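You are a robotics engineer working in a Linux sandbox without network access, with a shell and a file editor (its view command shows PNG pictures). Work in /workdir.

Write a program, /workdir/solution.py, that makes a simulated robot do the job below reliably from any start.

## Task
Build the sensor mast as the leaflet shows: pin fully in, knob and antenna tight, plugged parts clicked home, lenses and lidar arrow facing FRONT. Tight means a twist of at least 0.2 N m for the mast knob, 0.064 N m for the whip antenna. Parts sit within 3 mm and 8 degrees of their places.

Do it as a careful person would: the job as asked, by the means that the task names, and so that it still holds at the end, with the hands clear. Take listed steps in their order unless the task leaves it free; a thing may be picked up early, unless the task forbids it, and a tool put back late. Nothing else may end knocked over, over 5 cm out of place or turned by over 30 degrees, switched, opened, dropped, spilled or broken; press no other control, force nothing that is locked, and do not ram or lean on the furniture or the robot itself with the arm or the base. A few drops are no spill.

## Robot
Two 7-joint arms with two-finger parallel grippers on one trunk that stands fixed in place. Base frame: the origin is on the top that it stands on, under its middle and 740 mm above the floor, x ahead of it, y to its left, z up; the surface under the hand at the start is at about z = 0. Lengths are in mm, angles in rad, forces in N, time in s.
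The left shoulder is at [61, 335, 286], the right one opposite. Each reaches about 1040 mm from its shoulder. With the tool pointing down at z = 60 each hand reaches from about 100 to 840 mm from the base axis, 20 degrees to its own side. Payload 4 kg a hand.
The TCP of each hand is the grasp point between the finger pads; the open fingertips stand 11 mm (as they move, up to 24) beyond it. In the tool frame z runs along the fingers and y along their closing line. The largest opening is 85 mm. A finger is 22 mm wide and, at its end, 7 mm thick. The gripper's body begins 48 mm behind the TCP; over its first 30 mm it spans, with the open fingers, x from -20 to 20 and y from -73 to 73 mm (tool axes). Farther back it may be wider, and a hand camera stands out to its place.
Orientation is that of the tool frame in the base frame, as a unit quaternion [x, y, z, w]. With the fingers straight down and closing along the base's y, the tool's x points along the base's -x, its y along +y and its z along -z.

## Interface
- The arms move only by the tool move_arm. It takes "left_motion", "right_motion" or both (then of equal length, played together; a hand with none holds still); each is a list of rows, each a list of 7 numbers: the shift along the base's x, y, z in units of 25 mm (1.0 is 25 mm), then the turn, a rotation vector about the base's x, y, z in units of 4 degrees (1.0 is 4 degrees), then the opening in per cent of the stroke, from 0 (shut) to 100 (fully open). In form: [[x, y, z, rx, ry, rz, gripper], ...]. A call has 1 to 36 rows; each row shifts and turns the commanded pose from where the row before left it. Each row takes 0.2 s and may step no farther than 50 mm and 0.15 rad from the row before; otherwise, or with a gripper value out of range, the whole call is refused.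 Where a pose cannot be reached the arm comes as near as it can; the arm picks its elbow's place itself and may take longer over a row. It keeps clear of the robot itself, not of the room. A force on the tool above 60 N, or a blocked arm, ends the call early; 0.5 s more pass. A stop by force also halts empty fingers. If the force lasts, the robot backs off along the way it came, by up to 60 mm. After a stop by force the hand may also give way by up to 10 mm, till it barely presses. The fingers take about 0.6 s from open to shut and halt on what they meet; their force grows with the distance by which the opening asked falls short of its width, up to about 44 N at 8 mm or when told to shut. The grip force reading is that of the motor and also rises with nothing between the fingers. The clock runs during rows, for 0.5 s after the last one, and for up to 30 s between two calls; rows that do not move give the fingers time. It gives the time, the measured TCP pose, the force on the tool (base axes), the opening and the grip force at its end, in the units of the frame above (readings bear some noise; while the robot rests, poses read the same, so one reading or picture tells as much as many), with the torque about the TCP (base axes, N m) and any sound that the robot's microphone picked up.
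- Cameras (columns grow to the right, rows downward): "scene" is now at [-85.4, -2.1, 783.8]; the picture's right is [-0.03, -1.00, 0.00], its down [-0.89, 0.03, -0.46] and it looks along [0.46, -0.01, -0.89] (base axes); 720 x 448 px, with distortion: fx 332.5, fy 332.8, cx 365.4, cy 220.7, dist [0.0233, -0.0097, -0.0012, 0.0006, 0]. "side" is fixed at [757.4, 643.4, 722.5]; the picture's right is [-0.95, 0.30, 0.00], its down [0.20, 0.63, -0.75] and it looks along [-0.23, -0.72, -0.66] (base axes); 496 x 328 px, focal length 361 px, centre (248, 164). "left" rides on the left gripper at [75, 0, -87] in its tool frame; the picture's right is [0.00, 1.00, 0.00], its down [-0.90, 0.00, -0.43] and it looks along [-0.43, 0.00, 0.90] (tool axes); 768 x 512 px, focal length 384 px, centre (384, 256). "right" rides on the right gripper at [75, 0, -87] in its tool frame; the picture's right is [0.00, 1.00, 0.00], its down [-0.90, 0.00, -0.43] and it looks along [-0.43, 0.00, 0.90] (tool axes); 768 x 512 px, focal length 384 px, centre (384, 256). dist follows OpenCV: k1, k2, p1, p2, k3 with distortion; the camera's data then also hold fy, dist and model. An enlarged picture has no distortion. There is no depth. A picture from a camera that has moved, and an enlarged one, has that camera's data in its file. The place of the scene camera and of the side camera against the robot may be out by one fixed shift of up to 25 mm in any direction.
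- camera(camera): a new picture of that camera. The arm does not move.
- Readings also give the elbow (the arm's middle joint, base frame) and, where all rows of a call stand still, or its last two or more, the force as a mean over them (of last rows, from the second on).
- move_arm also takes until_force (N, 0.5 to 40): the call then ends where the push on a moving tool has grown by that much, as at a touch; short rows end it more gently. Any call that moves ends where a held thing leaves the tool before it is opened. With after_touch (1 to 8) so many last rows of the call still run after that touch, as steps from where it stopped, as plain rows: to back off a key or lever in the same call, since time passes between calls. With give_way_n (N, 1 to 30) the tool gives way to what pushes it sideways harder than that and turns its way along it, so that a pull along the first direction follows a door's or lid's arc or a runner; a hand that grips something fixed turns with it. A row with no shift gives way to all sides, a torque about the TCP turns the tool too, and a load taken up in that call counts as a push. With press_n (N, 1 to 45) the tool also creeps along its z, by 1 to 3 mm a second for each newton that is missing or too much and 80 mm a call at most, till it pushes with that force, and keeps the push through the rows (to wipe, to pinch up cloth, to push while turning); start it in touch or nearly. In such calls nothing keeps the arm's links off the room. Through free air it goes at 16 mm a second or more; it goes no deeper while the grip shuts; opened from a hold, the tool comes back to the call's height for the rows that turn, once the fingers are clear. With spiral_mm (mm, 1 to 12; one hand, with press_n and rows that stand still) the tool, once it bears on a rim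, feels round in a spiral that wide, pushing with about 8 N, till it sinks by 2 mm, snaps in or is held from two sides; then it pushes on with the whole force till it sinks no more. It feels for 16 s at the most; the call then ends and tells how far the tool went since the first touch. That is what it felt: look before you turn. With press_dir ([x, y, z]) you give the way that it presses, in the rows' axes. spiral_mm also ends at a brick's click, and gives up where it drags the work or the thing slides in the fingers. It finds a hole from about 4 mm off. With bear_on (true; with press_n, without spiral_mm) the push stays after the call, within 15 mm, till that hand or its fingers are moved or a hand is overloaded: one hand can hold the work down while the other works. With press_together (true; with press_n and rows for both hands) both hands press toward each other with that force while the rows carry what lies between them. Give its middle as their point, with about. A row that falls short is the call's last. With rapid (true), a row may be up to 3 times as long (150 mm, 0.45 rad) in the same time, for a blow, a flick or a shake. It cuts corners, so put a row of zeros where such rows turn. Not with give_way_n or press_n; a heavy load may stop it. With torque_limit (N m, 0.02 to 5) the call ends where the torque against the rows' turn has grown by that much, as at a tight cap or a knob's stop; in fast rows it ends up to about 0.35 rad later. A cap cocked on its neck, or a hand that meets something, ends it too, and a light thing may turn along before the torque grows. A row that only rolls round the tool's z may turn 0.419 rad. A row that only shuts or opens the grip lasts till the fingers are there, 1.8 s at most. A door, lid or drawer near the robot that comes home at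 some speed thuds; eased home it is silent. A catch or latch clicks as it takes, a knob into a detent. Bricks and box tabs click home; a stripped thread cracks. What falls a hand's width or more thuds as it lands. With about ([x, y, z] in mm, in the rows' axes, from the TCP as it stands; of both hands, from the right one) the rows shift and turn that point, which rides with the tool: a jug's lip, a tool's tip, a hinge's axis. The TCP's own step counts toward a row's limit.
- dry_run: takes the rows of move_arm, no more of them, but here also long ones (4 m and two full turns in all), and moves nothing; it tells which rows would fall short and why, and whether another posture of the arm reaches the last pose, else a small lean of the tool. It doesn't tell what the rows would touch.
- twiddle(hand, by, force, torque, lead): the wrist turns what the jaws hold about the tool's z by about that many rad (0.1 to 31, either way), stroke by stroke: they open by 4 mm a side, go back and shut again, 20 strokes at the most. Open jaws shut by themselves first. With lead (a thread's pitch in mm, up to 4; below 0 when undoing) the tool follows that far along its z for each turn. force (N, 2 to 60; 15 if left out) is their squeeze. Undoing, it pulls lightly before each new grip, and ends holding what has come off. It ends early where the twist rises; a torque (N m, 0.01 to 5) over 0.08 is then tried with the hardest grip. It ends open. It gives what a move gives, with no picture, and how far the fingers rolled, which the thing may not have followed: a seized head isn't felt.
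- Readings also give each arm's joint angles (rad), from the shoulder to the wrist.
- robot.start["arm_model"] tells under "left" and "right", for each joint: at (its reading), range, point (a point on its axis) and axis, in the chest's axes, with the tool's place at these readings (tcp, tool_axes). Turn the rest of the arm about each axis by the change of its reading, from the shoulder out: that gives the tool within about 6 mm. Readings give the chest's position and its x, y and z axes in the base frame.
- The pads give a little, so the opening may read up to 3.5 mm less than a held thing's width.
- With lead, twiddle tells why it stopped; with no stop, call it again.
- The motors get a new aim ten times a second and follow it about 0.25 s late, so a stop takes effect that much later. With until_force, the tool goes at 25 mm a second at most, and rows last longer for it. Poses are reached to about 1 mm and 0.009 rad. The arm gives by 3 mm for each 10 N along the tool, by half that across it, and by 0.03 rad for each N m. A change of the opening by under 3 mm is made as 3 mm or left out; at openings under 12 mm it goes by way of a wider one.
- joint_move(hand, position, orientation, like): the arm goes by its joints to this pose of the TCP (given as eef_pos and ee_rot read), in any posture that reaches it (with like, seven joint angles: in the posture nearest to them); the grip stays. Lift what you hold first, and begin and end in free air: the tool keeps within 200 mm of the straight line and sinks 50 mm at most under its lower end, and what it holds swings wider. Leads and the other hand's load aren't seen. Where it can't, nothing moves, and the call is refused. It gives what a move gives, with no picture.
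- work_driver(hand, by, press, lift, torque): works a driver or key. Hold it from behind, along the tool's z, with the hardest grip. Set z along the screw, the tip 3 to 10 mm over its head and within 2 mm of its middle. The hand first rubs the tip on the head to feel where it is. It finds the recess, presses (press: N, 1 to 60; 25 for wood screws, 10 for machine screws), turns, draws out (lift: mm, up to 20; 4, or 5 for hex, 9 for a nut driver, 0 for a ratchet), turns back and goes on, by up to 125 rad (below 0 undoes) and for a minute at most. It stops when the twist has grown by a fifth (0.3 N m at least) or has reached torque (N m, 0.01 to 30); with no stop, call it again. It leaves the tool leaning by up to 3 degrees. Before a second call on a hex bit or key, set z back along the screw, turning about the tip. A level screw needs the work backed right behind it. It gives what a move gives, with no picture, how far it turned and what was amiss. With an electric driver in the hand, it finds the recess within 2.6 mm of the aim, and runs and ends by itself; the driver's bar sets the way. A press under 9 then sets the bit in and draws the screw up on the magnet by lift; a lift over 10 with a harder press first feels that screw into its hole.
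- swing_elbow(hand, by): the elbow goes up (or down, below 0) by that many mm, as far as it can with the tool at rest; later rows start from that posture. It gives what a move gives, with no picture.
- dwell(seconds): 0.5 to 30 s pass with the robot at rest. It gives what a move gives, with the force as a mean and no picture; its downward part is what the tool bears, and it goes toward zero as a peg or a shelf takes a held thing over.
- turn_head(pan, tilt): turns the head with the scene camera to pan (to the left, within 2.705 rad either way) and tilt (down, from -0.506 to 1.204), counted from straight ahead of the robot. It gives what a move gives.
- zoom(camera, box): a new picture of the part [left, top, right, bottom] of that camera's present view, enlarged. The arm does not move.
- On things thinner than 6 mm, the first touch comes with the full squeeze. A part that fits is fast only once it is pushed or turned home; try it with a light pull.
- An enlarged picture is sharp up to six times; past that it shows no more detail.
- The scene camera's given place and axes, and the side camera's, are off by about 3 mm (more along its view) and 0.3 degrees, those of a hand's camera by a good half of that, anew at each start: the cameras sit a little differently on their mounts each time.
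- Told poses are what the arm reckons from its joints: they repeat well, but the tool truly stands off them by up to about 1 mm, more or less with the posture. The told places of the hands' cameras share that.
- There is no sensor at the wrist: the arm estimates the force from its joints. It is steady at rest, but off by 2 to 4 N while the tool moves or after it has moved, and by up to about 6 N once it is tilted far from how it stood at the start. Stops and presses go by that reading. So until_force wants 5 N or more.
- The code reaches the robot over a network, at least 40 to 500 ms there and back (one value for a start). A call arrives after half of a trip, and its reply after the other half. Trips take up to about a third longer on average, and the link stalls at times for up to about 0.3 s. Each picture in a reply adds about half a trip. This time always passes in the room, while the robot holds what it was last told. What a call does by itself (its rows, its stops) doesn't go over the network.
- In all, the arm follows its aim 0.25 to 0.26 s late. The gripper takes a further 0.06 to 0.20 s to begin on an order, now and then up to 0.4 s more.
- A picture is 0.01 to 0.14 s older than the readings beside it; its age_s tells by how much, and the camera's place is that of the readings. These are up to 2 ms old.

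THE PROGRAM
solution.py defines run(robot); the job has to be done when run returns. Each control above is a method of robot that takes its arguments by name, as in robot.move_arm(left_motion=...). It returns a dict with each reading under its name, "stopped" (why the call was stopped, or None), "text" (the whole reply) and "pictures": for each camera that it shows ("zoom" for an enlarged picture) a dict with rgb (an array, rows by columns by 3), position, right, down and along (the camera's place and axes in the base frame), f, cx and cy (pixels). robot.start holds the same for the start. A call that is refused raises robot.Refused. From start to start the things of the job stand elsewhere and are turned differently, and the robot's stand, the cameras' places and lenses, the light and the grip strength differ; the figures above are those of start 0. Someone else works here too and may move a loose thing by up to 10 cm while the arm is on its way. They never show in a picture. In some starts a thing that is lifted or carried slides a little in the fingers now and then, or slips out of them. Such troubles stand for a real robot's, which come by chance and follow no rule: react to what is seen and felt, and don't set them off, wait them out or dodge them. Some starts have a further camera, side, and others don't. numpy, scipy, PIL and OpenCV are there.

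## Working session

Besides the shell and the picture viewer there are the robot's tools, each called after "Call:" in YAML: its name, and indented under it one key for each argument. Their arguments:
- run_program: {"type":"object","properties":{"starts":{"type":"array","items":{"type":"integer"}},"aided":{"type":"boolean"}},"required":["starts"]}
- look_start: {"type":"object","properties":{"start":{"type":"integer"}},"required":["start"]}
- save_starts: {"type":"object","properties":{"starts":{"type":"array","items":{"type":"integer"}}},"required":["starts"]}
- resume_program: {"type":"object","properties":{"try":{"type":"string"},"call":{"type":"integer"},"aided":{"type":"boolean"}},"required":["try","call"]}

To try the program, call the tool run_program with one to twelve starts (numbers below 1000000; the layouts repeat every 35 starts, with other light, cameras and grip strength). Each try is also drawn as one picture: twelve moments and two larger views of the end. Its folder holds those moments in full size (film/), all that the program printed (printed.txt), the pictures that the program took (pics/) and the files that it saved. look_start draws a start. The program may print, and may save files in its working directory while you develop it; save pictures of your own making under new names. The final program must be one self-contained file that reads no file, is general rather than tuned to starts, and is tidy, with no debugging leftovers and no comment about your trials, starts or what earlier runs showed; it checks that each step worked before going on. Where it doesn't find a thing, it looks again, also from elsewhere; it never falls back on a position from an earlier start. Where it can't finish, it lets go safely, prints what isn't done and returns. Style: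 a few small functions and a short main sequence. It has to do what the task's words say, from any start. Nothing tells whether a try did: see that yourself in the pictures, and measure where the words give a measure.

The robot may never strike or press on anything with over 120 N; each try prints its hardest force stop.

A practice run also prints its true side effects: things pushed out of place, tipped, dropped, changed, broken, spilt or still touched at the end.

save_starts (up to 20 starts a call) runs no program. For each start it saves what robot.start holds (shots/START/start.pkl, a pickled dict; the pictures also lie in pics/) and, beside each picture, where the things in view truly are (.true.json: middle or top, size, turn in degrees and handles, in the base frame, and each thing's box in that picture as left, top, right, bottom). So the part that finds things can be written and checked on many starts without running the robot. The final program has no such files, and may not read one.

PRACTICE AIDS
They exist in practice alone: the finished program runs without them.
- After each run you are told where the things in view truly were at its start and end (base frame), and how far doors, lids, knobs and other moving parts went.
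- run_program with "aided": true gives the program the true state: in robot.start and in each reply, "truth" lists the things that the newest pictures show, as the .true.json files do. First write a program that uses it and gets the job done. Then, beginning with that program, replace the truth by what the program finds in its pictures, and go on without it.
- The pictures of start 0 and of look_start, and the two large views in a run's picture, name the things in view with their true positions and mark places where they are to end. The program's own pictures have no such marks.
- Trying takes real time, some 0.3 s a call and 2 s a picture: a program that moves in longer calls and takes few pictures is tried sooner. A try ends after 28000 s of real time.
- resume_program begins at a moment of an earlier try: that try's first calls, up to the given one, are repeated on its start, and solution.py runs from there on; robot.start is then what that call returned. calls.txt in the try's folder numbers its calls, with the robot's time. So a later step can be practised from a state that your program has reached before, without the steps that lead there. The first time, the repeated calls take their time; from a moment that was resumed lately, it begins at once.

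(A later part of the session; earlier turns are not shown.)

```bash
cd /workdir && cat src/g_hand.py src/h_bench.py
```

```text
# ------------------------------------------------------------------ the robot's hands

PRESS_DEPTH = 0.7  # mm for each N by which a press leaves the commanded pose beyond the tool


class Trouble(Exception):
    """A step did not go as planned."""


class NoWay(Trouble):
    """An arm has no free way to its goal."""


class Refusal(Trouble):
    """The robot refused a call."""


def clearance(obstacles, points, within=30, table=True):
    """How far points (any array of them) lie from the table and the obstacles."""
    flat = points.reshape(-1, 3)
    out, low, high = np.minimum(flat[:, 2] + (0 if table else np.inf), within), flat.min(0), flat.max(0)
    for shape, at in obstacles:
        middle = carry(at, shape.middle[None])
        if length(middle - np.clip(middle, low, high))[0] < shape.radius + within:
            out = np.minimum(out, shape.distance(carry(inverse(at), flat), within))
    return out.reshape(points.shape[:-1])


@lru_cache(64)
def gripper_points(opening):
    """Points on the gripper, and the extra room that each of them wants."""
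    y, z = opening / 2, tip(opening)
    lines = [(3, (0, 6.5), [0]), (8, (0, 6.5), [0.3]), (10.7, (0, 6.5), range(3, 35, 5)), (8, [13.5], range(8, 35, 6))]
    ends = [(a * x, b * (y + out), z - back) for x, outs, backs in lines
            for a, b, out, back in itertools.product((-1, 1), (-1, 1), outs, backs)]
    points = np.vstack([ends, fingers(opening).corners[-64:], fingers(opening).skin[::2], PALM.skin[::2],
                        PALM.corners[::2]])
    return points, np.clip((z - 20 - points[:, 2]) / 8, 0, 8)


class Hand:
    """One arm with its gripper and camera."""

    def __init__(self, robot, name, readings):
        self.robot, self.name, self.readings = robot, name, readings
        chest = pose(np.transpose(readings["chest axes"]), readings["chest position"])
        self.chain = Chain(readings["arm_model"][name], chest)
        self.shoulder = self.chain.points[1]
        self.mount, self.cast = MOUNT, np.zeros(3)  # of its camera
        aside = over(380, np.sign(self.shoulder[1]) * 570, 430) @ turn(Z, np.arange(0, 360, 30)) @ turn(Y, 180)
        rests = self.chain.postures(aside)[0]
        self.rest = rests[np.argmin(self.chain.strain(rests) + 0.2 * np.abs(rests[:, [2, 4, 6]]).sum(1))]
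        self.aim, self.opening = self.tool, FULL_OPENING  # as they were last commanded
        self.load = None  # the part that it holds
        self.held = None  # that part's pose in the tool
        self.clicked = False  # whether a click was heard since it set out for its present part

    def read(self, what):
        return np.array(self.readings[f"{self.name}_{what}"], float)

    @property
    def tool(self):
        return pose(Rotation.from_quat(self.read("ee_rot")).as_matrix(), self.read("eef_pos"))

    @property
    def angles(self):
        return self.read("joint angles")

    @property
    def width(self):
        return float(self.read("grip_width"))

    @property
    def parked(self):
        return np.abs(self.angles - self.rest).max() < 0.15

    @property
    def load_at(self):
        return self.tool @ self.held

    def body(self, angles=None):
        """The arm and gripper as obstacles."""
        tool, joints, _ = (a[0] for a in self.chain.forward(np.array([self.angles if angles is None else angles])))
        ball = 58 * unit(np.array([way for way in itertools.product((-1, 0, 1), repeat=3) if any(way)], float))
        links = [(WHITE, ConvexHull(np.vstack([joints[a] + ball, joints[b] + ball])))
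                 for a, b in ((1, 3), (3, 5), (5, 6))]
        return [(Shape(links, spacing=150), np.eye(4)), (PALM, tool), (fingers(round(self.width)), tool)]

    def arm_room(self, obstacles, angles):
        joints = self.chain.forward(angles)[1]
        spine = np.concatenate([np.linspace(joints[:, a], joints[:, b], count, axis=1)
                                for a, b, count in ((2, 3, 5), (3, 5, 8), (5, 6, 5))], axis=1)
        return (clearance(obstacles, spine, 90) - np.r_[[56] * 14, 50, 44, 40, 40]).min(1)

    def room(self, obstacles, angles):
        """How near the arm, its gripper and its load come to anything in each posture."""
        points, extra = gripper_points(round(self.width))
        if self.load:
            skin = carry(self.held, self.load.kind.shape.rough.skin)
            points, extra = np.vstack([points, skin]), np.r_[extra, np.zeros(len(skin))]
        hand_room = (clearance(obstacles, carry(self.chain.forward(angles)[0], points)) - extra).min(1)
        return np.minimum(hand_room, self.arm_room(obstacles, angles))

    def room_after(self, obstacles, steps):
        """The room after each of some shifts of the tool; none where it is out of reach."""
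        angles, reached = self.chain.solve(shift(steps) @ self.tool, np.tile(self.angles, (len(steps), 1)))
        return reached * self.room(obstacles, angles)

    def call(self, control, **arguments):
        try:
            reply, width = getattr(self.robot, control)(**arguments), self.width
        except self.robot.Refused as refusal:
            raise Refusal(str(refusal)) from None
        self.readings.update(reply)
        self.clicked |= any(sound in (reply.get("heard") or "") for sound in ("snap", "click"))
        if "press_n" in arguments:
            self.aim = shift(PRESS_DEPTH * arguments["press_n"] * np.array(arguments["press_dir"])) @ self.tool
        elif reply["stopped"]:
            self.aim = self.tool
        if self.load and self.width < 3:
            self.load.at, self.load = None, None
            raise Trouble("it slipped out of the fingers")
        slid = abs(self.width - width) > 3 or "left the tool" in (reply["stopped"] or "")
        if self.load and slid and not self.clicked:
            raise Trouble("it slid in the fingers")
        return reply

    def glide(self, step, stride=25, rest=0, **options):
        """Shifts (and turns) the tool straight by `step`, `stride` mm a row, then stands for `rest` rows."""
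        step = np.r_[step, 0, 0, 0][:6]
        count = min(36 - rest, int(np.ceil(max(length(step[:3]) / stride, length(step[3:]) / 0.12, 1))))
        percent = float(np.clip(100 * self.opening / FULL_OPENING, 0, 100))
        row = (step / count / np.repeat([25, 4 * DEG], 3)).tolist()
        rows = [row + [percent]] * count + [[0] * 6 + [percent]] * rest
        self.aim = nudge(self.aim, step)
        return self.call("move_arm", **{f"{self.name}_motion": rows}, **options)

    def glide_to(self, tool, stride=25, **options):
        reply = self.glide(gap(self.aim, tool), stride, **options)
        if not options and length(gap(self.tool, tool)[:3]) > 5:
            raise NoWay(f"the {self.name} arm falls short of its aim")
        return reply

    def withdraw(self, step, stride):
        """Shifts the tool out of touch by `step`, counted from where it truly is."""
        if length(gap(self.aim, self.tool)[:3]) > 3:
            self.glide(gap(self.aim, self.tool)[:3], 45)
        self.glide(step, stride)
        self.aim = self.tool

    def grip(self, opening):
        self.opening = opening
        self.glide(np.zeros(3))

    def twiddle(self, by, **options):
        reply = self.call("twiddle", hand=self.name, by=by, **options)
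        self.aim, self.opening = self.tool, self.width if by > 0 else 0
        return reply

    def swing(self, angles):
        """Goes to a posture by the joints; a refused move is made in halves, a short one as a glide."""
        tool, before = self.chain.forward(angles[None])[0][0], self.aim
        try:
            self.aim = tool
            reply = self.call("joint_move", hand=self.name, position=place(tool).tolist(), like=angles.tolist(),
                              orientation=Rotation.from_matrix(tool[:3, :3]).as_quat().tolist())
        except Refusal:
            self.aim = before
            if np.abs(angles - self.angles).max() > 0.4 and length(gap(before, tool) / np.repeat([40, 0.2], 3)) > 1:
                self.swing((self.angles + angles) / 2)
                return self.swing(angles)
            reply = self.glide_to(tool)
        if reply["stopped"]:
            raise Trouble(reply["stopped"])

    def look(self, screens=(), point=None, size=None):
        """A view from the hand's camera: all of it, or `size` mm around a point."""
        if point is None:
            picture = self.robot.camera(camera=self.name)["pictures"][self.name]
        else:
            whole = self.robot.start["pictures"][self.name]
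            frame = np.array(whole["rgb"].shape[1::-1], float)
            *across, depth = place(inverse(self.tool @ self.mount) @ shift(point))
            half = frame / 2 * np.clip(size * whole["f"] / depth / frame[1], 1 / 6, 0.98)
            middle = np.array(across) * whole["f"] / depth + [whole["cx"], whole["cy"]]
            middle = np.clip(middle, half + 1, frame - half - 1)
            box = np.r_[middle - half, middle + half].tolist()
            picture = self.robot.zoom(camera=self.name, box=box)["pictures"]["zoom"]
        axes = Rotation.from_matrix(np.transpose([picture[axis] for axis in ("right", "down", "along")])).as_matrix()
        tool = pose(axes @ MOUNT[:3, :3].T, self.read("eef_pos"))
        return View(picture, tool @ self.mount, [(fingers(round(self.width)), tool), *screens], self)

    def calibrate(self):
        """Finds the camera's colour cast and, from how it sees the open pads, where it truly sits."""
        pictures = (self.robot.start["pictures"], self.robot.camera(camera=self.name)["pictures"])
        shape, views = Shape(pads(self.width)), [View(some[self.name], MOUNT) for some in pictures]
        fits = [fit(shape, guess, views, 1.5, (3, 3, 3, 1e-4, 1e-4, 1e-4))
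                for guess in shift(2.5 * np.vstack([0 * X, np.eye(3), -np.eye(3)]))]
        self.mount = inverse(max(fits, key=lambda found: found[1].mean())[0]) @ MOUNT
        self.cast = colour_cast(views)


def dense(postures):
    return np.vstack([np.linspace(a, b, int(np.abs((b - a) * [3, 3, 2, 2, 1, 1, 0.5]).max() / 0.07) + 2)
                      for a, b in zip(postures, postures[1:])])


def ways(hand, goal):
    """Lists of postures that lead to the goal, the lowest and straightest first."""
    start = hand.angles
    here, there = place(hand.chain.forward(np.array([start, goal]))[0])
    if not hand.load:
        yield np.array([start, goal])
    legs = int(max(length(there - here) / 260, np.abs(goal - start)[:6].max())) + 1
    swerves = [0 * X, *turn(Z, np.arange(0, 360, 45))[:, :3, 0] * 60]
    for swerve, lift, ends in itertools.product(swerves, (0, 40, 90, 160, 260), ((), (0,), (1,), (0, 1))):
        share = np.sort(np.r_[np.arange(1, legs + (legs == 1 and lift > 0)) / max(legs, 2), ends])[:, None]
        middle = start + share * (goal - start)
        if len(share):
            tools = hand.chain.forward(middle)[0]
            tools[:, :3, 3] = here + share * (there - here) + swerve
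            tools[:, 2, 3] = max(here[2], there[2]) + lift
            middle = np.clip(hand.chain.solve(tools, middle)[0], hand.chain.low + 0.1, hand.chain.high - 0.1)
        yield np.vstack([start, middle, goal])


def way_to_rest(hand, angles, free):
    """Postures that lead out of a tight place to the arm's rest, found by short random steps."""
    dice, tree = np.random.default_rng(0), [angles[None]]
    for _ in range(300):
        way = tree[dice.integers(len(tree) * 2 // 3, len(tree))]
        step = dice.normal([8, 0, 25, 0, 0, 0], [30, 30, 20, 0.15, 0.15, 0.3]) * dice.uniform(0.3, 1.3)
        onward, reached = hand.chain.solve(nudge(hand.chain.forward(way[-1:])[0], step), way[-1:])
        if reached[0] and free([way[-1], onward[0]]):
            tree.append(np.vstack([way, onward]))
            if free([onward[0], hand.rest]):
                return np.vstack([tree[-1], np.linspace(onward[0], hand.rest, 5)[1:]])
    raise NoWay(f"no free way for the {hand.name} arm")


def route(hand, goal, obstacles):
    """Postures that lead to the goal; only near its ends may the way be as tight as they are."""
    ends = np.array([hand.angles, goal])
    places, rooms = place(hand.chain.forward(ends)[0]), hand.room(obstacles, ends)

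    def free(way):
        postures = dense(way)
        away = length(place(hand.chain.forward(postures)[0])[:, None] - places)
        wanted = (rooms - 2 + away / 20 + np.clip(-rooms, 0, away / 5)).min(1)
        return np.all(hand.room(obstacles, postures) > np.minimum(wanted, 14))

    for way in filter(free, ways(hand, goal)):
        return way
    way = [*way_to_rest(hand, hand.angles, free), *way_to_rest(hand, goal, free)[-2::-1]]
    for first, posture in enumerate(way):
        del way[first + 1:next((n for n in range(len(way) - 1, first, -1) if free([posture, way[n]])), 0)]
    return way


def travel(hand, goal, obstacles):
    """Goes to a posture, in legs so short that the robot does not choose a path of its own for them."""
    for here, there in itertools.pairwise(route(hand, goal, obstacles)):
        for angles in np.linspace(here, there, int(np.abs(there - here)[:6].max()) + 2)[1:]:
            if np.abs(angles - hand.angles).max() > 0.015:
                hand.swing(angles)


def viewpoints(hand, point, distance, sights, obstacles):
    """Free postures, the handiest first, from which the camera sees the point along one of the sights."""
    if not len(sights):
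        return
    ray = [20 / distance - 0.42, 0, 0.91]  # in the tool; it passes clear of the fingertips
    upright = [Rotation.align_vectors([sight], [ray])[0].as_matrix() for sight in sights]
    spins = np.array([turn(sight, np.arange(0, 360, 30))[:, :3, :3] @ base for sight, base in zip(sights, upright)])
    tools = pose(spins, point - distance * sights[:, None] - spins @ place(hand.mount)).reshape(-1, 4, 4)
    angles, _ = hand.chain.postures(tools)
    if len(angles):
        angles = angles[np.argsort(hand.chain.strain(angles) + 0.7 * np.abs(angles - hand.angles).max(1))]
        for batch in np.array_split(angles, len(angles) // 40 + 1):
            yield from batch[hand.room(obstacles, batch) > 20]


def open_sights(point, sights, obstacles):
    """The lines of sight to a point that nothing stands in."""
    return sights[clearance(obstacles, point - sights[:, None] * np.arange(70, 300, 15)[:, None]).min(1) > 18]


def cone(*tilts):
    """Lines of sight that lean from straight down by the given angles, all round."""
    return np.array([(turn(Z, heading) @ turn(Y, tilt))[:3, :3] @ -Z
                     for tilt in tilts for heading in range(0, 360, 45 if tilt else 360)])


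# ------------------------------------------------------------------ what lies where

@dataclass(eq=False)
class Part:
    kind: Kind
    at: np.ndarray = None  # None while its place is not known
    host: object = None  # the part to which it is fitted
    home: bool = False  # whether it is fully in its seat

    @property
    def middle(self):
        return place(self.at @ shift(self.kind.shape.middle))


class Bench:
    """The two hands, and all that they have seen of the table."""

    UNSEEN = [(Shape([prism(MAT, 0, 280, 1500, 1500)], spacing=900), np.eye(4))]

    def __init__(self, robot):
        readings = dict(robot.start)
        self.hands = [Hand(robot, name, readings) for name in ("right", "left")]
        self.parts = [Part(kind) for kind in KINDS.values() for name, _, _ in STEPS if name == kind.name]
        self.foot = Part(Kind("foot", FOOT, (GREY,), 60, 1, [], ()))
        self.kit = self.leaflet = None
        self.doubted = {name: [] for name in KINDS}  # places where a close look found no such part
        self.shunned = []  # tool poses of moves that went wrong

    def loose(self, name=None):
        return [part for part in self.parts if not part.host and name in (None, part.kind.name)]

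    def part(self, name):
        return next(part for part in (self.foot, *self.parts) if part.kind.name == name)

    def move(self, part, at):
        """Notes a part's new pose; what is fitted to it goes along."""
        change, part.at = at @ inverse(part.at), at
        for other in self.parts:
            if other.host is part:
                self.move(other, change @ other.at)

    def things(self, but=None):
        loads = [hand.load for hand in self.hands]
        things = [(part.kind.shape, part.at) for part in (self.foot, *self.parts) if part not in (but, *loads)]
        return [(shape, at) for shape, at in [(TRUNK, np.eye(4)), (LEAFLET, self.leaflet), *things] if at is not None]

    def other(self, hand):
        return self.hands[hand is self.hands[0]]

    def obstacles(self, but=None):
        return self.things(but) + [(shape, self.kit) for shape in (BOARD, RESTS) if self.kit is not None]

    def nearest_hands(self, point):
        return sorted(self.hands, key=lambda hand: abs(length((point - hand.shoulder)[:2]) - 430) + 90 * hand.parked)

    def go(self, hand, goal, more=()):
        """Takes a hand to a posture, with the other one out of its way."""
        other = self.other(hand)
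        for mover, to in [(other, other.rest)] * (not other.parked) + [(hand, goal)]:
            clear_of = [thing for thing in more if mover.room([thing], mover.angles[None]) > 0]
            travel(mover, to, self.obstacles() + self.other(mover).body() + clear_of)

    def face(self, hands, point, distance, choices, more=()):
        """Turns a camera on the point, along a sight of the first choice that serves, and gives its hand."""
        for hand, sights in itertools.product(hands, choices):
            obstacles = self.obstacles() + self.other(hand).body(self.other(hand).rest) + list(more)
            for goal in itertools.islice(viewpoints(hand, point, distance, sights, obstacles), 4):
                with contextlib.suppress(NoWay):
                    self.go(hand, goal, more)
                    return hand
        raise NoWay("no hand can look there")

    def overviews(self, points):
        """Views from high up of those points that a hand can face."""
        views = []
        for point in sorted(points, key=lambda point: self.nearest_hands(point)[0].parked):
            with contextlib.suppress(NoWay):
                hand = self.face(self.nearest_hands(point), point, 530, [cone(0, 15)], self.UNSEEN)
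                views.append(hand.look([(TRUNK, np.eye(4)), *self.other(hand).body()]))
        return views


SURVEYS = [np.array([[330, -20, 0], [110, 60, 0], [-110, 60, 0], [-330, -20, 0.0]]),
           grid([400, 0, -400], [-120, 140]).reshape(-1, 3)]


def level(at):
    return over(*place(at)[:2]) @ turn(Z, np.arctan2(at[1, 0], at[0, 0]) / DEG)


def find_kit(bench):
    """Finds the foot with its FRONT, and the board; gives the views that it took."""
    views = []
    for places in (grid([480], [-230, 230]), grid([300, 650], [-330, 0, 330])):
        views += bench.overviews(places.reshape(-1, 3))
        rough = find_standing(FOOT_ON_BOARD, views, 30)[0] @ turn(Z, [0, 90, 180, 270])
        foot, match = best_fit(FOOT, rough, views, reach=4, doubt=ON_TABLE)
        if match > CLEAR_MATCH:
            bench.foot.at = level(foot)
            bench.kit = level(fit(BOARD, level(foot), views, 4, ON_TABLE)[0])
            return views
    raise Trouble("the mast foot is not to be seen")


def find_leaflet(bench, views):
    """Notes where the leaflet stands, and tells whether it is clearly seen."""
    for view in views:
        view.reset([(BOARD, bench.kit)] + [(part.kind.shape, part.at) for part in bench.parts if part.host])
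    known = [] if bench.leaflet is None else [bench.leaflet]
    at, match = best_fit(LEAFLET, [*known, *find_standing(LEAFLET, views, 60)[:6]], views, reach=8, doubt=ON_TABLE)
    if match > CLEAR_MATCH or not known:
        bench.leaflet = at
    return match > CLEAR_MATCH


def follow_kit(bench, views):
    """Follows the board and the foot if they have been pushed."""
    for view in views:
        view.reset([(LEAFLET, bench.leaflet)])
    bench.kit = level(find_again(BOARD, bench.kit, views, 8))
    top = bench.foot if bench.loose("deck") else bench.part("deck")
    at = find_again(top.kind.shape, top.at, views, 4)
    bench.move(bench.foot, level(at))
    bench.move(top, at)


def take_stock(bench, views, thorough):
    """Finds roughly where each loose part lies; if thorough, also on the foot and on the deck."""
    known = [(LABEL, bench.kit), (LEAFLET_SHADE, bench.leaflet), (TRUNK_SHADE, np.eye(4))]
    for part in bench.loose():
        part.at = None
    for open_tops in ((), (FOOT, DECK, LEAFLET_SHADE))[:1 + thorough]:
        for view in views:
            view.reset([(shape, at) for shape, at in known + bench.things() if shape not in open_tops])
        for part in [part for name in KINDS for part in bench.loose(name)]:
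            if part.at is None:
                part.at = locate(part.kind, views, bench.kit, bench.doubted[part.kind.name], bool(open_tops))
                for view in views if part.at is not None else ():
                    view.blank(part.kind.shape, part.at)


def survey(bench, thorough=False):
    """Looks the table over anew, and from further places while a part is missing."""
    views = []
    for places in SURVEYS:
        views += bench.overviews(carry(bench.kit, places))
        leaflet_seen = find_leaflet(bench, views)
        follow_kit(bench, views)
        take_stock(bench, views, places is SURVEYS[-1])
        if leaflet_seen and not thorough and all(part.at is not None for part in bench.parts):
            break
    return views


def close_views(bench, part, toward=-Z):
    """Two enlarged views of a part: one about along `toward`, and one from as far from that as can be had."""
    point, size, screens = part.middle, 2 * part.kind.shape.radius + 55, bench.things(part)
    sights = open_sights(point, cone(27, 36), screens)
    distance = 200 + size / 2.5
    hand = bench.face(bench.nearest_hands(point), point, distance, [sights[sights @ toward > 0.3], sights, cone(0, 14)])
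    first = hand.look(screens, point, size)
    sights = np.vstack([sights, cone(0, 14)])
    apart = np.arccos(np.minimum(sights @ unit(point - place(first.camera)), 1)) / DEG
    hand = bench.face([hand, bench.other(hand)], point, distance, [sights[apart > some] for some in (48, 25)])
    return [first, hand.look(screens, point, size)]


def aim_cameras(bench, views):
    """Finds how each camera is turned on its mount, from near and far views of the level foot."""
    foot, links = bench.foot.at, []
    for view, own in zip(views, np.eye(len(views))):
        tool = view.camera @ inverse(view.hand.mount)
        swing = -np.vstack([np.cross(tool[:3, :3].T, place(foot) - place(tool)).T, tool[:3, :3]])
        links.append(np.c_[np.eye(6), np.kron([view.hand is hand for hand in bench.hands], swing),
                           np.kron(own, np.eye(6))])
    doubt = np.r_[5, 5, 0.3, 1e-5, 1e-5, 0.02, [2e-3] * 6, ([0.2] * 3 + [4e-4] * 3) * len(views)]
    unknowns = adjust(FOOT, foot, views, links, doubt, 3)[0]
    bench.foot.at = nudge(foot, unknowns[:6])
    for hand, spin in zip(bench.hands, unknowns[6:12].reshape(2, 3)):
        hand.mount = pose(Rotation.from_rotvec(spin).as_matrix()) @ hand.mount


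def inspect(bench, part):
    """Finds the exact pose of a loose part; where it is not as last seen, the table is searched again."""
    doubted = bench.doubted[part.kind.name]
    for search_round, toward in enumerate((-Z, X, Y, -Y)):
        if search_round:
            survey(bench, thorough=search_round > 1)
        if part.at is None:
            doubted.clear()
            continue
        views = close_views(bench, part, toward)
        at, match = recognise(part.kind, part.at, views)
        if match > GOOD_MATCH and all(view.frames(carry(at, part.kind.shape.skin)).mean() > 0.6 for view in views):
            part.at = at
            return
        doubted.append(place(part.at))
    raise Trouble("it is not to be found")
```

```bash
cd /workdir && cat src/i_plan.py src/c_kit.py
```

```text
# ------------------------------------------------------------------ choosing grips

# How far the pads reach past a pinch's middle, and what that costs; the last two suit flat sides only.
BITES = {12: 0, 8: 0.15, 5.5: 0.45, 3.5: 1.1, 0: 2.5, -3.5: 4}
PLAY, BACK_OFF, LIFT, HOVER, SAG = 8, 55, 45, 22, 35
REGRIP = 2  # the cost of setting a part down and taking it again
NEAR = 110  # a part whose middle lies within so many mm of another's may be in the way of a grip on it


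@dataclass
class Move:
    """How one hand takes a part and where it brings it."""
    cost: float
    hand: Hand = None
    twin: np.ndarray = None  # the turn of the part onto itself that the grip is meant for
    grip: np.ndarray = None  # the tool's pose in the part
    width: float = 0
    approach: np.ndarray = None  # the posture from which the hand closes in
    target: np.ndarray = None  # the part's pose at the end
    arrival: np.ndarray = None  # the posture that holds the part clear of its target
    aside: bool = False  # whether the part is only set down, for another grip


@lru_cache
def grips(kind):
    """All tool poses that hold a part, in its frame, with their widths and costs."""
    tools, widths, costs = [], [], []
    angles = np.arange(0, 360, 10)[:, None]
    slant = np.abs((angles + 45) % 90 - 45) * DEG
    depths = (list(BITES) - 8 * np.sin(slant)) / np.cos(slant)
    for (middle, line, width, *extra), side in itertools.product(kind.pinches, (1, -1)):
        ahead = X if line @ Z else -Z
        start = pose(np.c_[np.cross(side * line, ahead), side * line, ahead], middle)
        some = (start @ turn(Y, angles[:, 0])[:, None] @ shift((depths - tip(width))[..., None] * Z)).reshape(-1, 4, 4)
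        points = carry(some, gripper_points(round(width))[0])
        fouls = kind.shape.distance(points.reshape(-1, 3), 1).reshape(len(some), -1).min(1) < -0.8
        fouls |= np.resize(list(BITES), len(some)) < (-4 if kind.flat_sides else 1)
        tools, widths = tools + list(some), widths + [width] * len(some)
        costs += list(np.where(fouls, np.inf, np.resize(list(BITES.values()), len(some)) + sum(extra)))
    return np.array(tools), np.array(widths), np.array(costs)


def touches(height, easy_lean):
    """Like `grips`, for poses in which the shut fingertips touch the z axis from above, at a height."""
    leans = np.arange(0, 91, 2.5)
    corners = np.outer(np.sign(leans), -5.85 * X) + (tip(0) - 5) * Z
    tools = product(over(0, 0, height + 5), turn(Z, np.arange(0, 360, 15)), turn(Y, 180 + leans) @ shift(-corners))
    return tools, np.zeros(len(tools)), np.resize(np.square(leans / easy_lean), len(tools))


def tightness(tools, widths, way_out, obstacles):
    """The cost of the room that the gripper has at each tool pose, as it comes and as it leaves."""
    room = np.full(len(tools), 30.0)
    for width in np.unique(widths):
        for play, back, out in ((0, 0, 0), (PLAY, 0, 0), (PLAY, 20, 0), (PLAY, BACK_OFF, 0), (0, 0, 0.4), (0, 0, 1)):
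            some = np.flatnonzero((widths == width) & (room > 0.8))
            points, extra = gripper_points(round(width + play))
            for batch in np.array_split(some, len(some) // 1500 + 1) if len(some) else ():
                there = carry(nudge(tools[batch], out * way_out) @ shift(-back * Z), points)
                room[batch] = np.minimum(room[batch], (clearance(obstacles, there, 14) - extra).min(1))
    return np.where(room > 0.8, 2.5 * np.exp(-np.abs(room) / 1.4), np.inf)


def reach(hand, tools, back_off, way_out, obstacles):
    """For each tool pose the cost of its best posture, and that posture backed off and on the way out."""
    costs, stops = np.full(len(tools), np.inf), np.zeros((len(tools), 2, 7))
    angles, which = hand.chain.postures(tools) if len(tools) else ([], [])
    if len(angles):
        cost, others = hand.chain.strain(angles), []
        good = hand.arm_room(obstacles, angles) > 12
        for there in (tools[which] @ shift(-back_off * Z), nudge(tools[which], way_out)):
            other, reached = hand.chain.solve(there, angles, 5)
            good &= reached & (hand.arm_room(obstacles, other) > 12)
            cost, others = np.maximum(cost, hand.chain.strain(other)), others + [other]
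        order = np.flatnonzero(good)[np.argsort(-cost[good])]
        costs[which[order]], stops[which[order]] = cost[order], np.stack(others, 1)[order]
    return costs, stops


class Station:
    """The costs and postures, by hand, of each grip on a part at each of some poses."""

    def __init__(self, bench, part, poses, holds, way_out=LIFT * Z, lean=0.4, back_off=BACK_OFF):
        self.poses, self.way_out, (self.grips, self.widths, costs) = poses, way_out, holds
        tools, obstacles = product(poses, self.grips), bench.obstacles(part)
        tilt = np.arccos(np.clip(-tools[:, 2, 2], -1, 1)) / DEG
        costs = np.where(tilt < 76, np.tile(costs, len(poses)) + lean * (tilt / 45) ** 2, np.inf)
        for bad in bench.shunned:
            costs += 1.5 * np.exp(-np.square((tools - bad) / [0.6, 0.6, 0.6, 40]).sum((1, 2)))
        some = np.isfinite(costs)
        costs[some] += tightness(tools[some], np.tile(self.widths, len(poses))[some], way_out, obstacles)
        some = np.flatnonzero(np.isfinite(costs))
        turned = np.diff(tools[some, :3, :3], axis=0, prepend=0).round(5).any((1, 2))  # bites share a posture
        self.costs, self.stops, spread = {}, {}, np.cumsum(turned) - 1
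        for hand in bench.hands:
            other = bench.other(hand)
            strains, stops = reach(hand, tools[some[turned]], back_off, way_out, obstacles + other.body(other.rest))
            self.costs[hand], self.stops[hand] = costs.copy(), np.zeros((len(costs), 2, 7))
            self.costs[hand][some] += strains[spread]
            self.stops[hand][some] = stops[spread]
            self.costs[hand].shape, self.stops[hand].shape = (len(poses), -1), (len(poses), -1, 2, 7)

    def arrival(self, hand, which, grip):
        tool = nudge(self.poses[which] @ self.grips[grip], self.way_out)
        return hand.chain.solve(tool[None], self.stops[hand][which, grip, 1:])[0][0]


def best_move(part, start, end, onward=0):
    """The cheapest move between two stations; `onward` is what each pose at the end will cost later."""
    best = Move(np.inf)
    for hand in start.costs:
        first, last = start.costs[hand], end.costs[hand] + np.reshape(onward, (-1, 1))
        for grip in np.argsort(first.min(0) + last.min(0))[:40]:
            approach, arrival = start.stops[hand][:, grip, 0, None], end.stops[hand][:, grip, 1]
            costs = (first[:, grip, None] + last[:, grip] + 0.3 * hand.parked
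                     + 0.1 * np.abs(approach - hand.angles).max(2) + 0.2 * np.abs(approach - arrival).max(2))
            a, b = np.unravel_index(np.argmin(costs), costs.shape)
            if costs[a, b] < best.cost:
                best = Move(costs[a, b], hand, part.kind.turns[a], start.grips[grip], start.widths[grip],
                            approach[a, 0], end.poses[b], end.arrival(hand, b, grip))
    return best


def free_rests(bench, part, far_from=0):
    """Poses in which the part can be set down on bare board."""
    points = carry(bench.kit, grid(np.arange(-300, 301, 10), np.arange(-105, 106, 10), 19).reshape(-1, 3))
    points = points[length(points - far_from) > NEAR + 20]
    room = np.min([clearance(bench.things(part) + [(RESTS, bench.kit)], points + up * Z, 70, False)
                   for up in (0, 45, 90)], 0) - length(points - place(bench.kit @ over(0, 60))) / 15
    first = points[np.argmax(room)]
    second = points[np.argmax(room - 100 * (length(points - first) < 140))]
    shape, soles = part.kind.shape, list(part.kind.soles)
    if np.min(np.dot(soles, part.at[2, :3] @ part.kind.turns[:, :3, :3].T)) > -0.95:
        soles.append(-part.at[2, :3])
    lies = [over(0, 0, BOARD_TOP - 19 + np.max((shape.corners - shape.middle) @ sole))
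            @ pose(Rotation.align_vectors([-Z], [sole])[0].as_matrix()) for sole in soles]
    return product(shift([first, second]), turn(Z, np.arange(0, 360, 45)), np.array(lies), shift(-shape.middle))


def onward_costs(rests, end, twins):
    """For each pose at a rest, the cost of the further moves that bring the part to its seat."""
    later = np.full(len(rests.poses), np.inf)
    for _ in range(3):
        costs = [here + np.minimum(end.costs[hand].min(0), (here + later[:, None]).min(0))
                 for hand, here in rests.costs.items()]
        later = np.repeat(np.min(costs, (0, 2)).reshape(-1, twins).min(1), twins) + REGRIP
    return later


def plan(bench, part, seats):
    """The best move of a part to one of the seats, or to a rest from which it can be gripped better."""
    kind = part.kind
    tools, widths, costs = grips(kind)
    start = Station(bench, part, part.at @ kind.turns, (tools, widths, costs))
    straight = np.where((tools[:, 2, 2] < -0.999) | (kind.pitch == 0), costs, np.inf)
    end = Station(bench, part, product(seats, kind.turns), (tools, widths, straight),
                  seats[0, :3, 2] * (kind.depth + HOVER), lean=0.8)
    move, turns = best_move(part, start, end), kind.turns[::max(kind.twins // 4, 1)]
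    useful = np.isfinite(np.vstack([*start.costs.values(), *end.costs.values()])).any(0)
    for dear, some in ((5.5, useful), (11, True)):
        if move.cost > dear:
            holds = tools, widths, np.where(some, costs, np.inf)
            rests = Station(bench, part, product(free_rests(bench, part), turns), holds)
            detour = best_move(part, start, rests, onward_costs(rests, end, len(turns)))
            if detour.cost + len(bench.shunned) / 4 < move.cost:  # each further detour has to gain more
                move = replace(detour, aside=True)
    return move


def plan_removal(bench, part, point):
    """The best move of a part to a rest far from a point."""
    holds, turns = grips(part.kind), part.kind.turns
    rests = product(free_rests(bench, part, point), turns[::max(len(turns) // 4, 1)])
    tumble = length(rests[:, 2, :3] - (part.at @ turns)[:, None, 2, :3]).min(0)
    start, end = (Station(bench, part, poses, holds) for poses in (part.at @ turns, rests))
    return replace(best_move(part, start, end, REGRIP * tumble), aside=True)


def escapes(bench, part):
    """Level shifts that a part is free to make, those that end with the most room around it first."""
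    skin, obstacles = carry(part.at, part.kind.shape.rough.skin) + 2 * Z, bench.obstacles(part)
    headings = turn(Z, np.arange(0, 360, 15))[:, :3, 0]
    funnel = np.vstack([(part.kind.shape.radius + out) * headings + [*part.middle[:2], skin[:, 2].min() + up]
                        for out, up in ((0, 2), (15, 2), (15, 45), (0, 90), (50, 90))])
    steps = np.vstack([30 * headings, 55 * headings])
    free = clearance(obstacles, np.linspace(skin, skin + steps[:, None], 8, axis=1)[:, 1:], 5).min((1, 2)) > -2
    free &= carry(inverse(bench.kit), part.middle + 1.5 * steps)[:, 1] > -150  # clear of the table's edge
    return steps[free][np.argsort((clearance(obstacles, funnel + steps[:, None]) < 0).mean(1)[free])]


def plan_shove(bench, part):
    """Where the shut fingertips can come down behind a hemmed-in part, and how they push it from there."""
    shape, (tools, widths, costs) = part.kind.shape, touches(0, 40)
    corners = carry(part.at, shape.corners) - part.middle
    for step, depth in itertools.product(escapes(bench, part), (0.6, 0.3)):
        run_up = unit(step) * (13 - np.min(corners @ unit(step)))
        start = shift(part.middle - run_up + depth * corners[:, 2].min() * Z)
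        clear = clearance([(shape, part.at)], carry(start @ tools, gripper_points(0)[0]), 5).min(1) > 2
        edge_on, _, ahead = (unit(step) @ tools[:, :3, :3]).T  # fingers that lean over the part would jam it
        holds = tools, widths, np.where(clear, costs + np.abs(edge_on) + 8 * np.maximum(-ahead, 0), np.inf)
        station = Station(bench, part, start[None], holds, step + 7 * unit(step))
        move = best_move(part, station, station)
        if move.cost < 16:
            return move, station.way_out
    raise Trouble("there is no room to grip it")


# ------------------------------------------------------------------ the kit and the gripper
# Each part has its origin where it seats, z up and its front toward -y. The kit's origin lies on
# the table under the middle of the foot.

BOARD_PAINT, MAT, WOOD, BLACK, GREY, WHITE, STEEL, BRASS, YELLOW, ORANGE, RED, GREEN, BLUE, GLASS, PAPER = range(15)
BOARD_TOP, FOOT_TOP, PIN_HEIGHT, SOCKET_TOP, DECK_TOP = 11, 26, 42, 61, 114


def facing(y, z):
    return over(0, y, z) @ turn(X, 90)


def peg(paint, *sizes, at=np.eye(4)):
    return solid(paint, (0, *sizes), (-5.3, *sizes), (-7.5, *np.subtract(sizes, 1)), at=at)


def rails(x, y, half_length, apart):
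    return [prism(WOOD, BOARD_TOP, 20, half_length, 4.5, at=over(x, y + side)) for side in (-apart, apart)]


MAST_STAND = over(-135, -100, BOARD_TOP)
BOARD = Shape([prism(BOARD_PAINT, 0, BOARD_TOP, 359, 159, 12, at=over(0, -5))], spacing=24)
LABEL = Shape([prism(WHITE, 0, BOARD_TOP, 55, 10, at=over(0, -152))], spacing=24)
RESTS = Shape([rail for x in (-310, -225, 225, 310) for rail in rails(x, -100, 15, 9.5)]
              + rails(190, -15, 15, 10.5) + rails(290, 85, 15, 12.5) + rails(175, 80, 23, 10.5)
              + [prism(WOOD, BOARD_TOP, 29, 4.5, 45, at=over(x, 78)) for x in (-298, -178)]
              + [prism(STEEL, BOARD_TOP, 20, 3, at=over(x, y)) for x, y in ((290, -10), (-135, -35))]
              + [prism(WOOD, BOARD_TOP, 29, 16, 4, at=over(120, -75)),
                 prism(WOOD, BOARD_TOP, 19, 15, 4, at=over(120, -116)),
                 prism(WOOD, 0, 10, 22, 22, at=MAST_STAND)], spacing=6)
FOOT = Shape([prism(GREY, 13.5, FOOT_TOP, 69.8, 59.8, 11.5), prism(GREY, FOOT_TOP, SOCKET_TOP, 18.9, 18.9),
              prism(WHITE, FOOT_TOP, FOOT_TOP + 0.1, 18.2, 7.2, at=over(36, -34))],
             [mouth(over(0, 0, SOCKET_TOP), 14.6, 14.6), mouth(over(0, 0, SOCKET_TOP - 1.8), 12.7, 12.7),
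              mouth(facing(-18.9, PIN_HEIGHT), 5)], 4)
FOOT_ON_BOARD = Shape(FOOT.solids + [prism(BOARD_PAINT, 10, BOARD_TOP, 100, 95)], spacing=7)
LEAFLET = Shape([prism(PAPER, 2, 303, 210, 2, at=over(0, -95) @ turn(X, -30)), prism(PAPER, 0, 4, 150, 95),
                 *[(PAPER, ConvexHull([[x, y, z] for x in sides for y, z in ((-90, 0), (90, 0), (20, 190))]))
                   for sides in ((-112, -108), (108, 112))]], spacing=20)
LEAFLET_SHADE = Shape([prism(PAPER, 0, 30, 235, 150, at=over(0, 50))], spacing=90)
MAST_HOLE = facing(-12.3, 16)
MAST = Shape([solid(STEEL, (0, 11.4, 11.4), (1.5, 12.3, 12.3), (80, 12.3, 12.3)),
              solid(STEEL, (80, 3.8), (108.5, 3.8), (110, 3))],
             [mouth(turn(Z, side) @ MAST_HOLE, 4.5) for side in (0, 180)], 3.5)
PIN = Shape([solid(RED, (0, 7.5), (0.9, 8.4), (19.1, 8.4), (20, 7.5)), prism(STEEL, 20, 20.2, 3.9),
             solid(STEEL, (0, 2.7), (-41, 2.7), (-43, 1.5))], spacing=2)
DECK = Shape([prism(WHITE, -4, 0, 106, 60, 12.5, at=over(0, 14)), prism(WHITE, 0, 12, 15.8),
              prism(GREY, -18, -4, 18, 18), prism(BRASS, 0, 2, 6, at=over(88, 54)),
              prism(STEEL, 2, 11.5, 2.6, at=over(88, 54))],
             [mouth(over(x, y, -0.7), *sizes) for x, y, *sizes in (
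                 (-82, -27, 10.2, 4.1), (82, -27, 10.2, 4.1), (-40, -29, 5.2, 4.1), (40, -29, 5.2, 4.1),
                 (-74, 42, 7.2, 7.2), (52, 30, 5.1), (-14, 47, 4.1), (14, 47, 2.7))]
             + [mouth(over(0, 0, 11.7), 4.2)], 6)
KNOB = Shape([prism(BRASS, 0, 11, 8.5), prism(BLUE, 11, 24, 14.6)], [mouth(over(0, 0, 23), 4.2)], 2.2)
ANTENNA = Shape([prism(BRASS, 0, 12.5, 8.2), solid(BLACK, (12.5, 8.3), (36, 8.3), (41.6, 4.1)),
                 solid(BLACK, (41.6, 4.1), (69.8, 3.5), (72.3, 2))])
LIDAR = Shape([prism(GREY, 0, 15.2, 23.9), prism(BLACK, 15.2, 36, 22.4),
               solid(GREY, (36, 23.5), (40.6, 23.5), (42, 17)),
               peg(STEEL, 4, at=over(-14, 0)), peg(STEEL, 2.5, at=over(14, 0)),
               (WHITE, ConvexHull([[x, y, z] for x, y in ((-9, 4), (9, 4), (0, -17)) for z in (42, 42.1)]))],
              spacing=3.2)
BEACON = Shape([peg(BLACK, 4.8), prism(BLACK, 0, 12, 11.3),
                solid(ORANGE, (12, 10.9), (31, 10.9), (36.6, 8.9), (40, 4.9))], spacing=2.2)
RECEIVER = Shape([peg(BLACK, 7, 7), prism(GREEN, 0, 14, 21, 21, 8.4), prism(GREEN, 14, 18, 17, 17, 8.3)], spacing=3)
LAMP = Shape([peg(BLACK, 5, 4), prism(YELLOW, 0, 27.9, 10.8, 9.8, 3),
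              solid(STEEL, (0, 9.1), (4.3, 9.1), (5.2, 8.2), at=facing(-9.8, 16))], spacing=2.2)
CAMERA = Shape([peg(BLACK, 10, 4), prism(BLACK, 0, 34, 18, 13, 4), prism(BLACK, 0, 13, 10, at=facing(-13, 18)),
                prism(STEEL, 7.7, 9.5, 10.7, at=facing(-13, 18)), prism(GLASS, 13, 13.1, 7.8, at=facing(-13, 18))],
               spacing=2.8)


@dataclass(eq=False)
class Kind:
    """A kind of part: how it is spotted, gripped, set down and fitted."""
    name: str
    shape: Shape
    marks: tuple  # the paints by which it is spotted
    blot: float  # the radius of the patch that they show
    twins: int  # how many turns about its z look the same and fit the same
    pinches: list  # middle, closing line, width and any extra cost of each place where it can be held
    soles: tuple  # the sides on which it may be set down
    heights: tuple = (25,)  # about how far over the table its patch may lie
    depth: float = 7.5  # how far it goes into its seat
    pitch: float = 0  # of its thread
    torque: float = 0  # with which it is tightened
    run_down: float = 0  # about how many rad it takes to screw it on
    clicks: bool = False
    flat_sides: bool = False

    @cached_property
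    def heart(self):
        return self.shape.skin[np.isin(self.shape.paints, self.marks)].mean(0)

    @cached_property
    def turns(self):
        return turn(Z, np.arange(self.twins) * 360 / self.twins)


def all_round(z, width, crosswise=0):
    """Pinches all round a part; closing along its x costs `crosswise`."""
    return [(z * Z, line, width, crosswise * line[0] ** 2) for line in turn(Z, np.arange(0, 180, 15))[:, :3, 0]]


ROUND = 24
KINDS = {kind.name: kind for kind in (
    Kind("deck", DECK, (WHITE,), 58, 1, all_round(6.5, 32, 8), (-Z,), depth=40),  # best closed along its rails
    Kind("pin", PIN, (RED,), 9, ROUND, [(15 * Z, X, 17), (21 * Z, X, 17)], (Y,), depth=43),
    Kind("knob", KNOB, (BLUE,), 13, ROUND, [(17 * Z, X, 29)], (-Z, Y),
         depth=10, pitch=1.25, torque=0.32, run_down=38),
    Kind("beacon", BEACON, (ORANGE,), 12, ROUND, [(20 * Z, X, 22)], (Y,), clicks=True),
    Kind("receiver", RECEIVER, (GREEN,), 20, 4, [(8 * Z, X, 42), (5.3 * Z, Z, 25.5, 1)],
         (-Z, Y), clicks=True, flat_sides=True),
    Kind("lamp", LAMP, (YELLOW,), 12, 1, [(17 * Z, X, 22), (17 * Z - 2.5 * Y, Y, 25), (10.3 * Z, Z, 35.5)],
         (Y, X, -X), clicks=True, flat_sides=True),
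    Kind("lidar", LIDAR, (GREY, WHITE), 24, 1, all_round(17, 48), (-Z, Y), heights=(50,)),
    Kind("camera", CAMERA, (BLACK,), 17, 1, [(19 * Z, X, 36), (19.5 * Z - 6.5 * Y, Y, 39), (13.3 * Z, Z, 41.5)],
         (-Z, Y, X, -X), heights=(35,), clicks=True, flat_sides=True),
    Kind("antenna", ANTENNA, (BLACK,), 8, ROUND, [(25 * Z, X, 16.5)], (-Z, Y), (18, 42),
         depth=9.5, pitch=1, torque=0.15, run_down=19),
    Kind("mast", MAST, (STEEL,), 12, 2, [(66 * Z, X, 25), (66 * Z, Y, 25)], (-Z, X, Y), (32, 93), 35))}

PIN_SEAT = facing(-19.2, PIN_HEIGHT)
# The leaflet's steps in their order: the part, what takes it, and its seat there.
STEPS = [("mast", "foot", over(0, 0, FOOT_TOP)), ("pin", "foot", PIN_SEAT), ("deck", "foot", over(0, 0, DECK_TOP)),
         ("knob", "deck", over(0, 0, 12)), ("antenna", "deck", over(88, 54, 2)), ("lidar", "deck", over(0, 47)),
         ("beacon", "deck", over(52, 30)), ("receiver", "deck", over(-74, 42)),
         ("lamp", "deck", over(-40, -29)), ("lamp", "deck", over(40, -29)),
         ("camera", "deck", over(-82, -27)), ("camera", "deck", over(82, -27))]

FULL_OPENING = 85.2
TRUNK = Shape([prism(GREY, 0, 345, 55, at=over(60, y)) for y in (-330, 330)]
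              + [prism(GREY, 0, 140, 54), prism(GREY, 60, 850, 75, 45, at=over(-90, 0))], spacing=80)
TRUNK_SHADE = Shape([prism(GREY, 0, 200, 80, at=over(60, y)) for y in (-330, 330)], spacing=90)
MOUNT = pose(np.transpose([[0, 1, 0], [-0.9028, 0, -0.4301], [-0.4301, 0, 0.9028]]), [75, 0, -87.2])
PALM = Shape([solid(BLACK, (-49, 20, 22), (-80, 20, 42), (-100, 20, 40)), prism(BLACK, -170, -100, 39),
              prism(BLACK, -120, -83, 13, 17, at=over(-43, 0)), prism(BLACK, -115, -82, 28, 13, at=over(69, 0)),
              prism(BLACK, -170, -135, 22, 46, at=over(57, 0))], spacing=14)


def tip(opening):
    """How far the fingertips stand beyond the TCP."""
    return np.sqrt(57 ** 2 - (opening / 2 - 5.5) ** 2) - 32.3


def pads(opening):
    outline = [*ring(0, 10.85, 18.65, 5)[:10, :2], (-10.85, -18.65), (10.85, -18.65)]
    return [(BLACK, ConvexHull([[x, side * (opening / 2 + y), z + tip(opening) - 18.6] for x, z in outline
                                for y in layer])) for side in (-1, 1) for layer in ((0, 1.4), (1.4, 6.5))]


@lru_cache(64)
def fingers(opening):
    """The pads, their backs and the links that carry them."""
    y, z = opening / 2, tip(opening)
    plates = ((8, [(y + 6, z - 6), (y + 13.5, z - 8), (y + 13.5, z - 40), (y + 6, z - 40)]),
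              (14, [(y + 2, z - 38), (y + 30, z - 44), (64 + y / 7, -62 - y * 0.65), (30, -85), (y + 2, z - 50)]),
              (19.5, [(y * 0.7, z - 58), (y * 0.7 + 16, z - 58), (22, -83), (5, -83)]))
    return Shape(pads(opening) + [(BLACK, ConvexHull([[x, side * a, b] for x in (-half, half) for a, b in outline]))
                                  for half, outline in plates for side in (-1, 1)], spacing=11)
```

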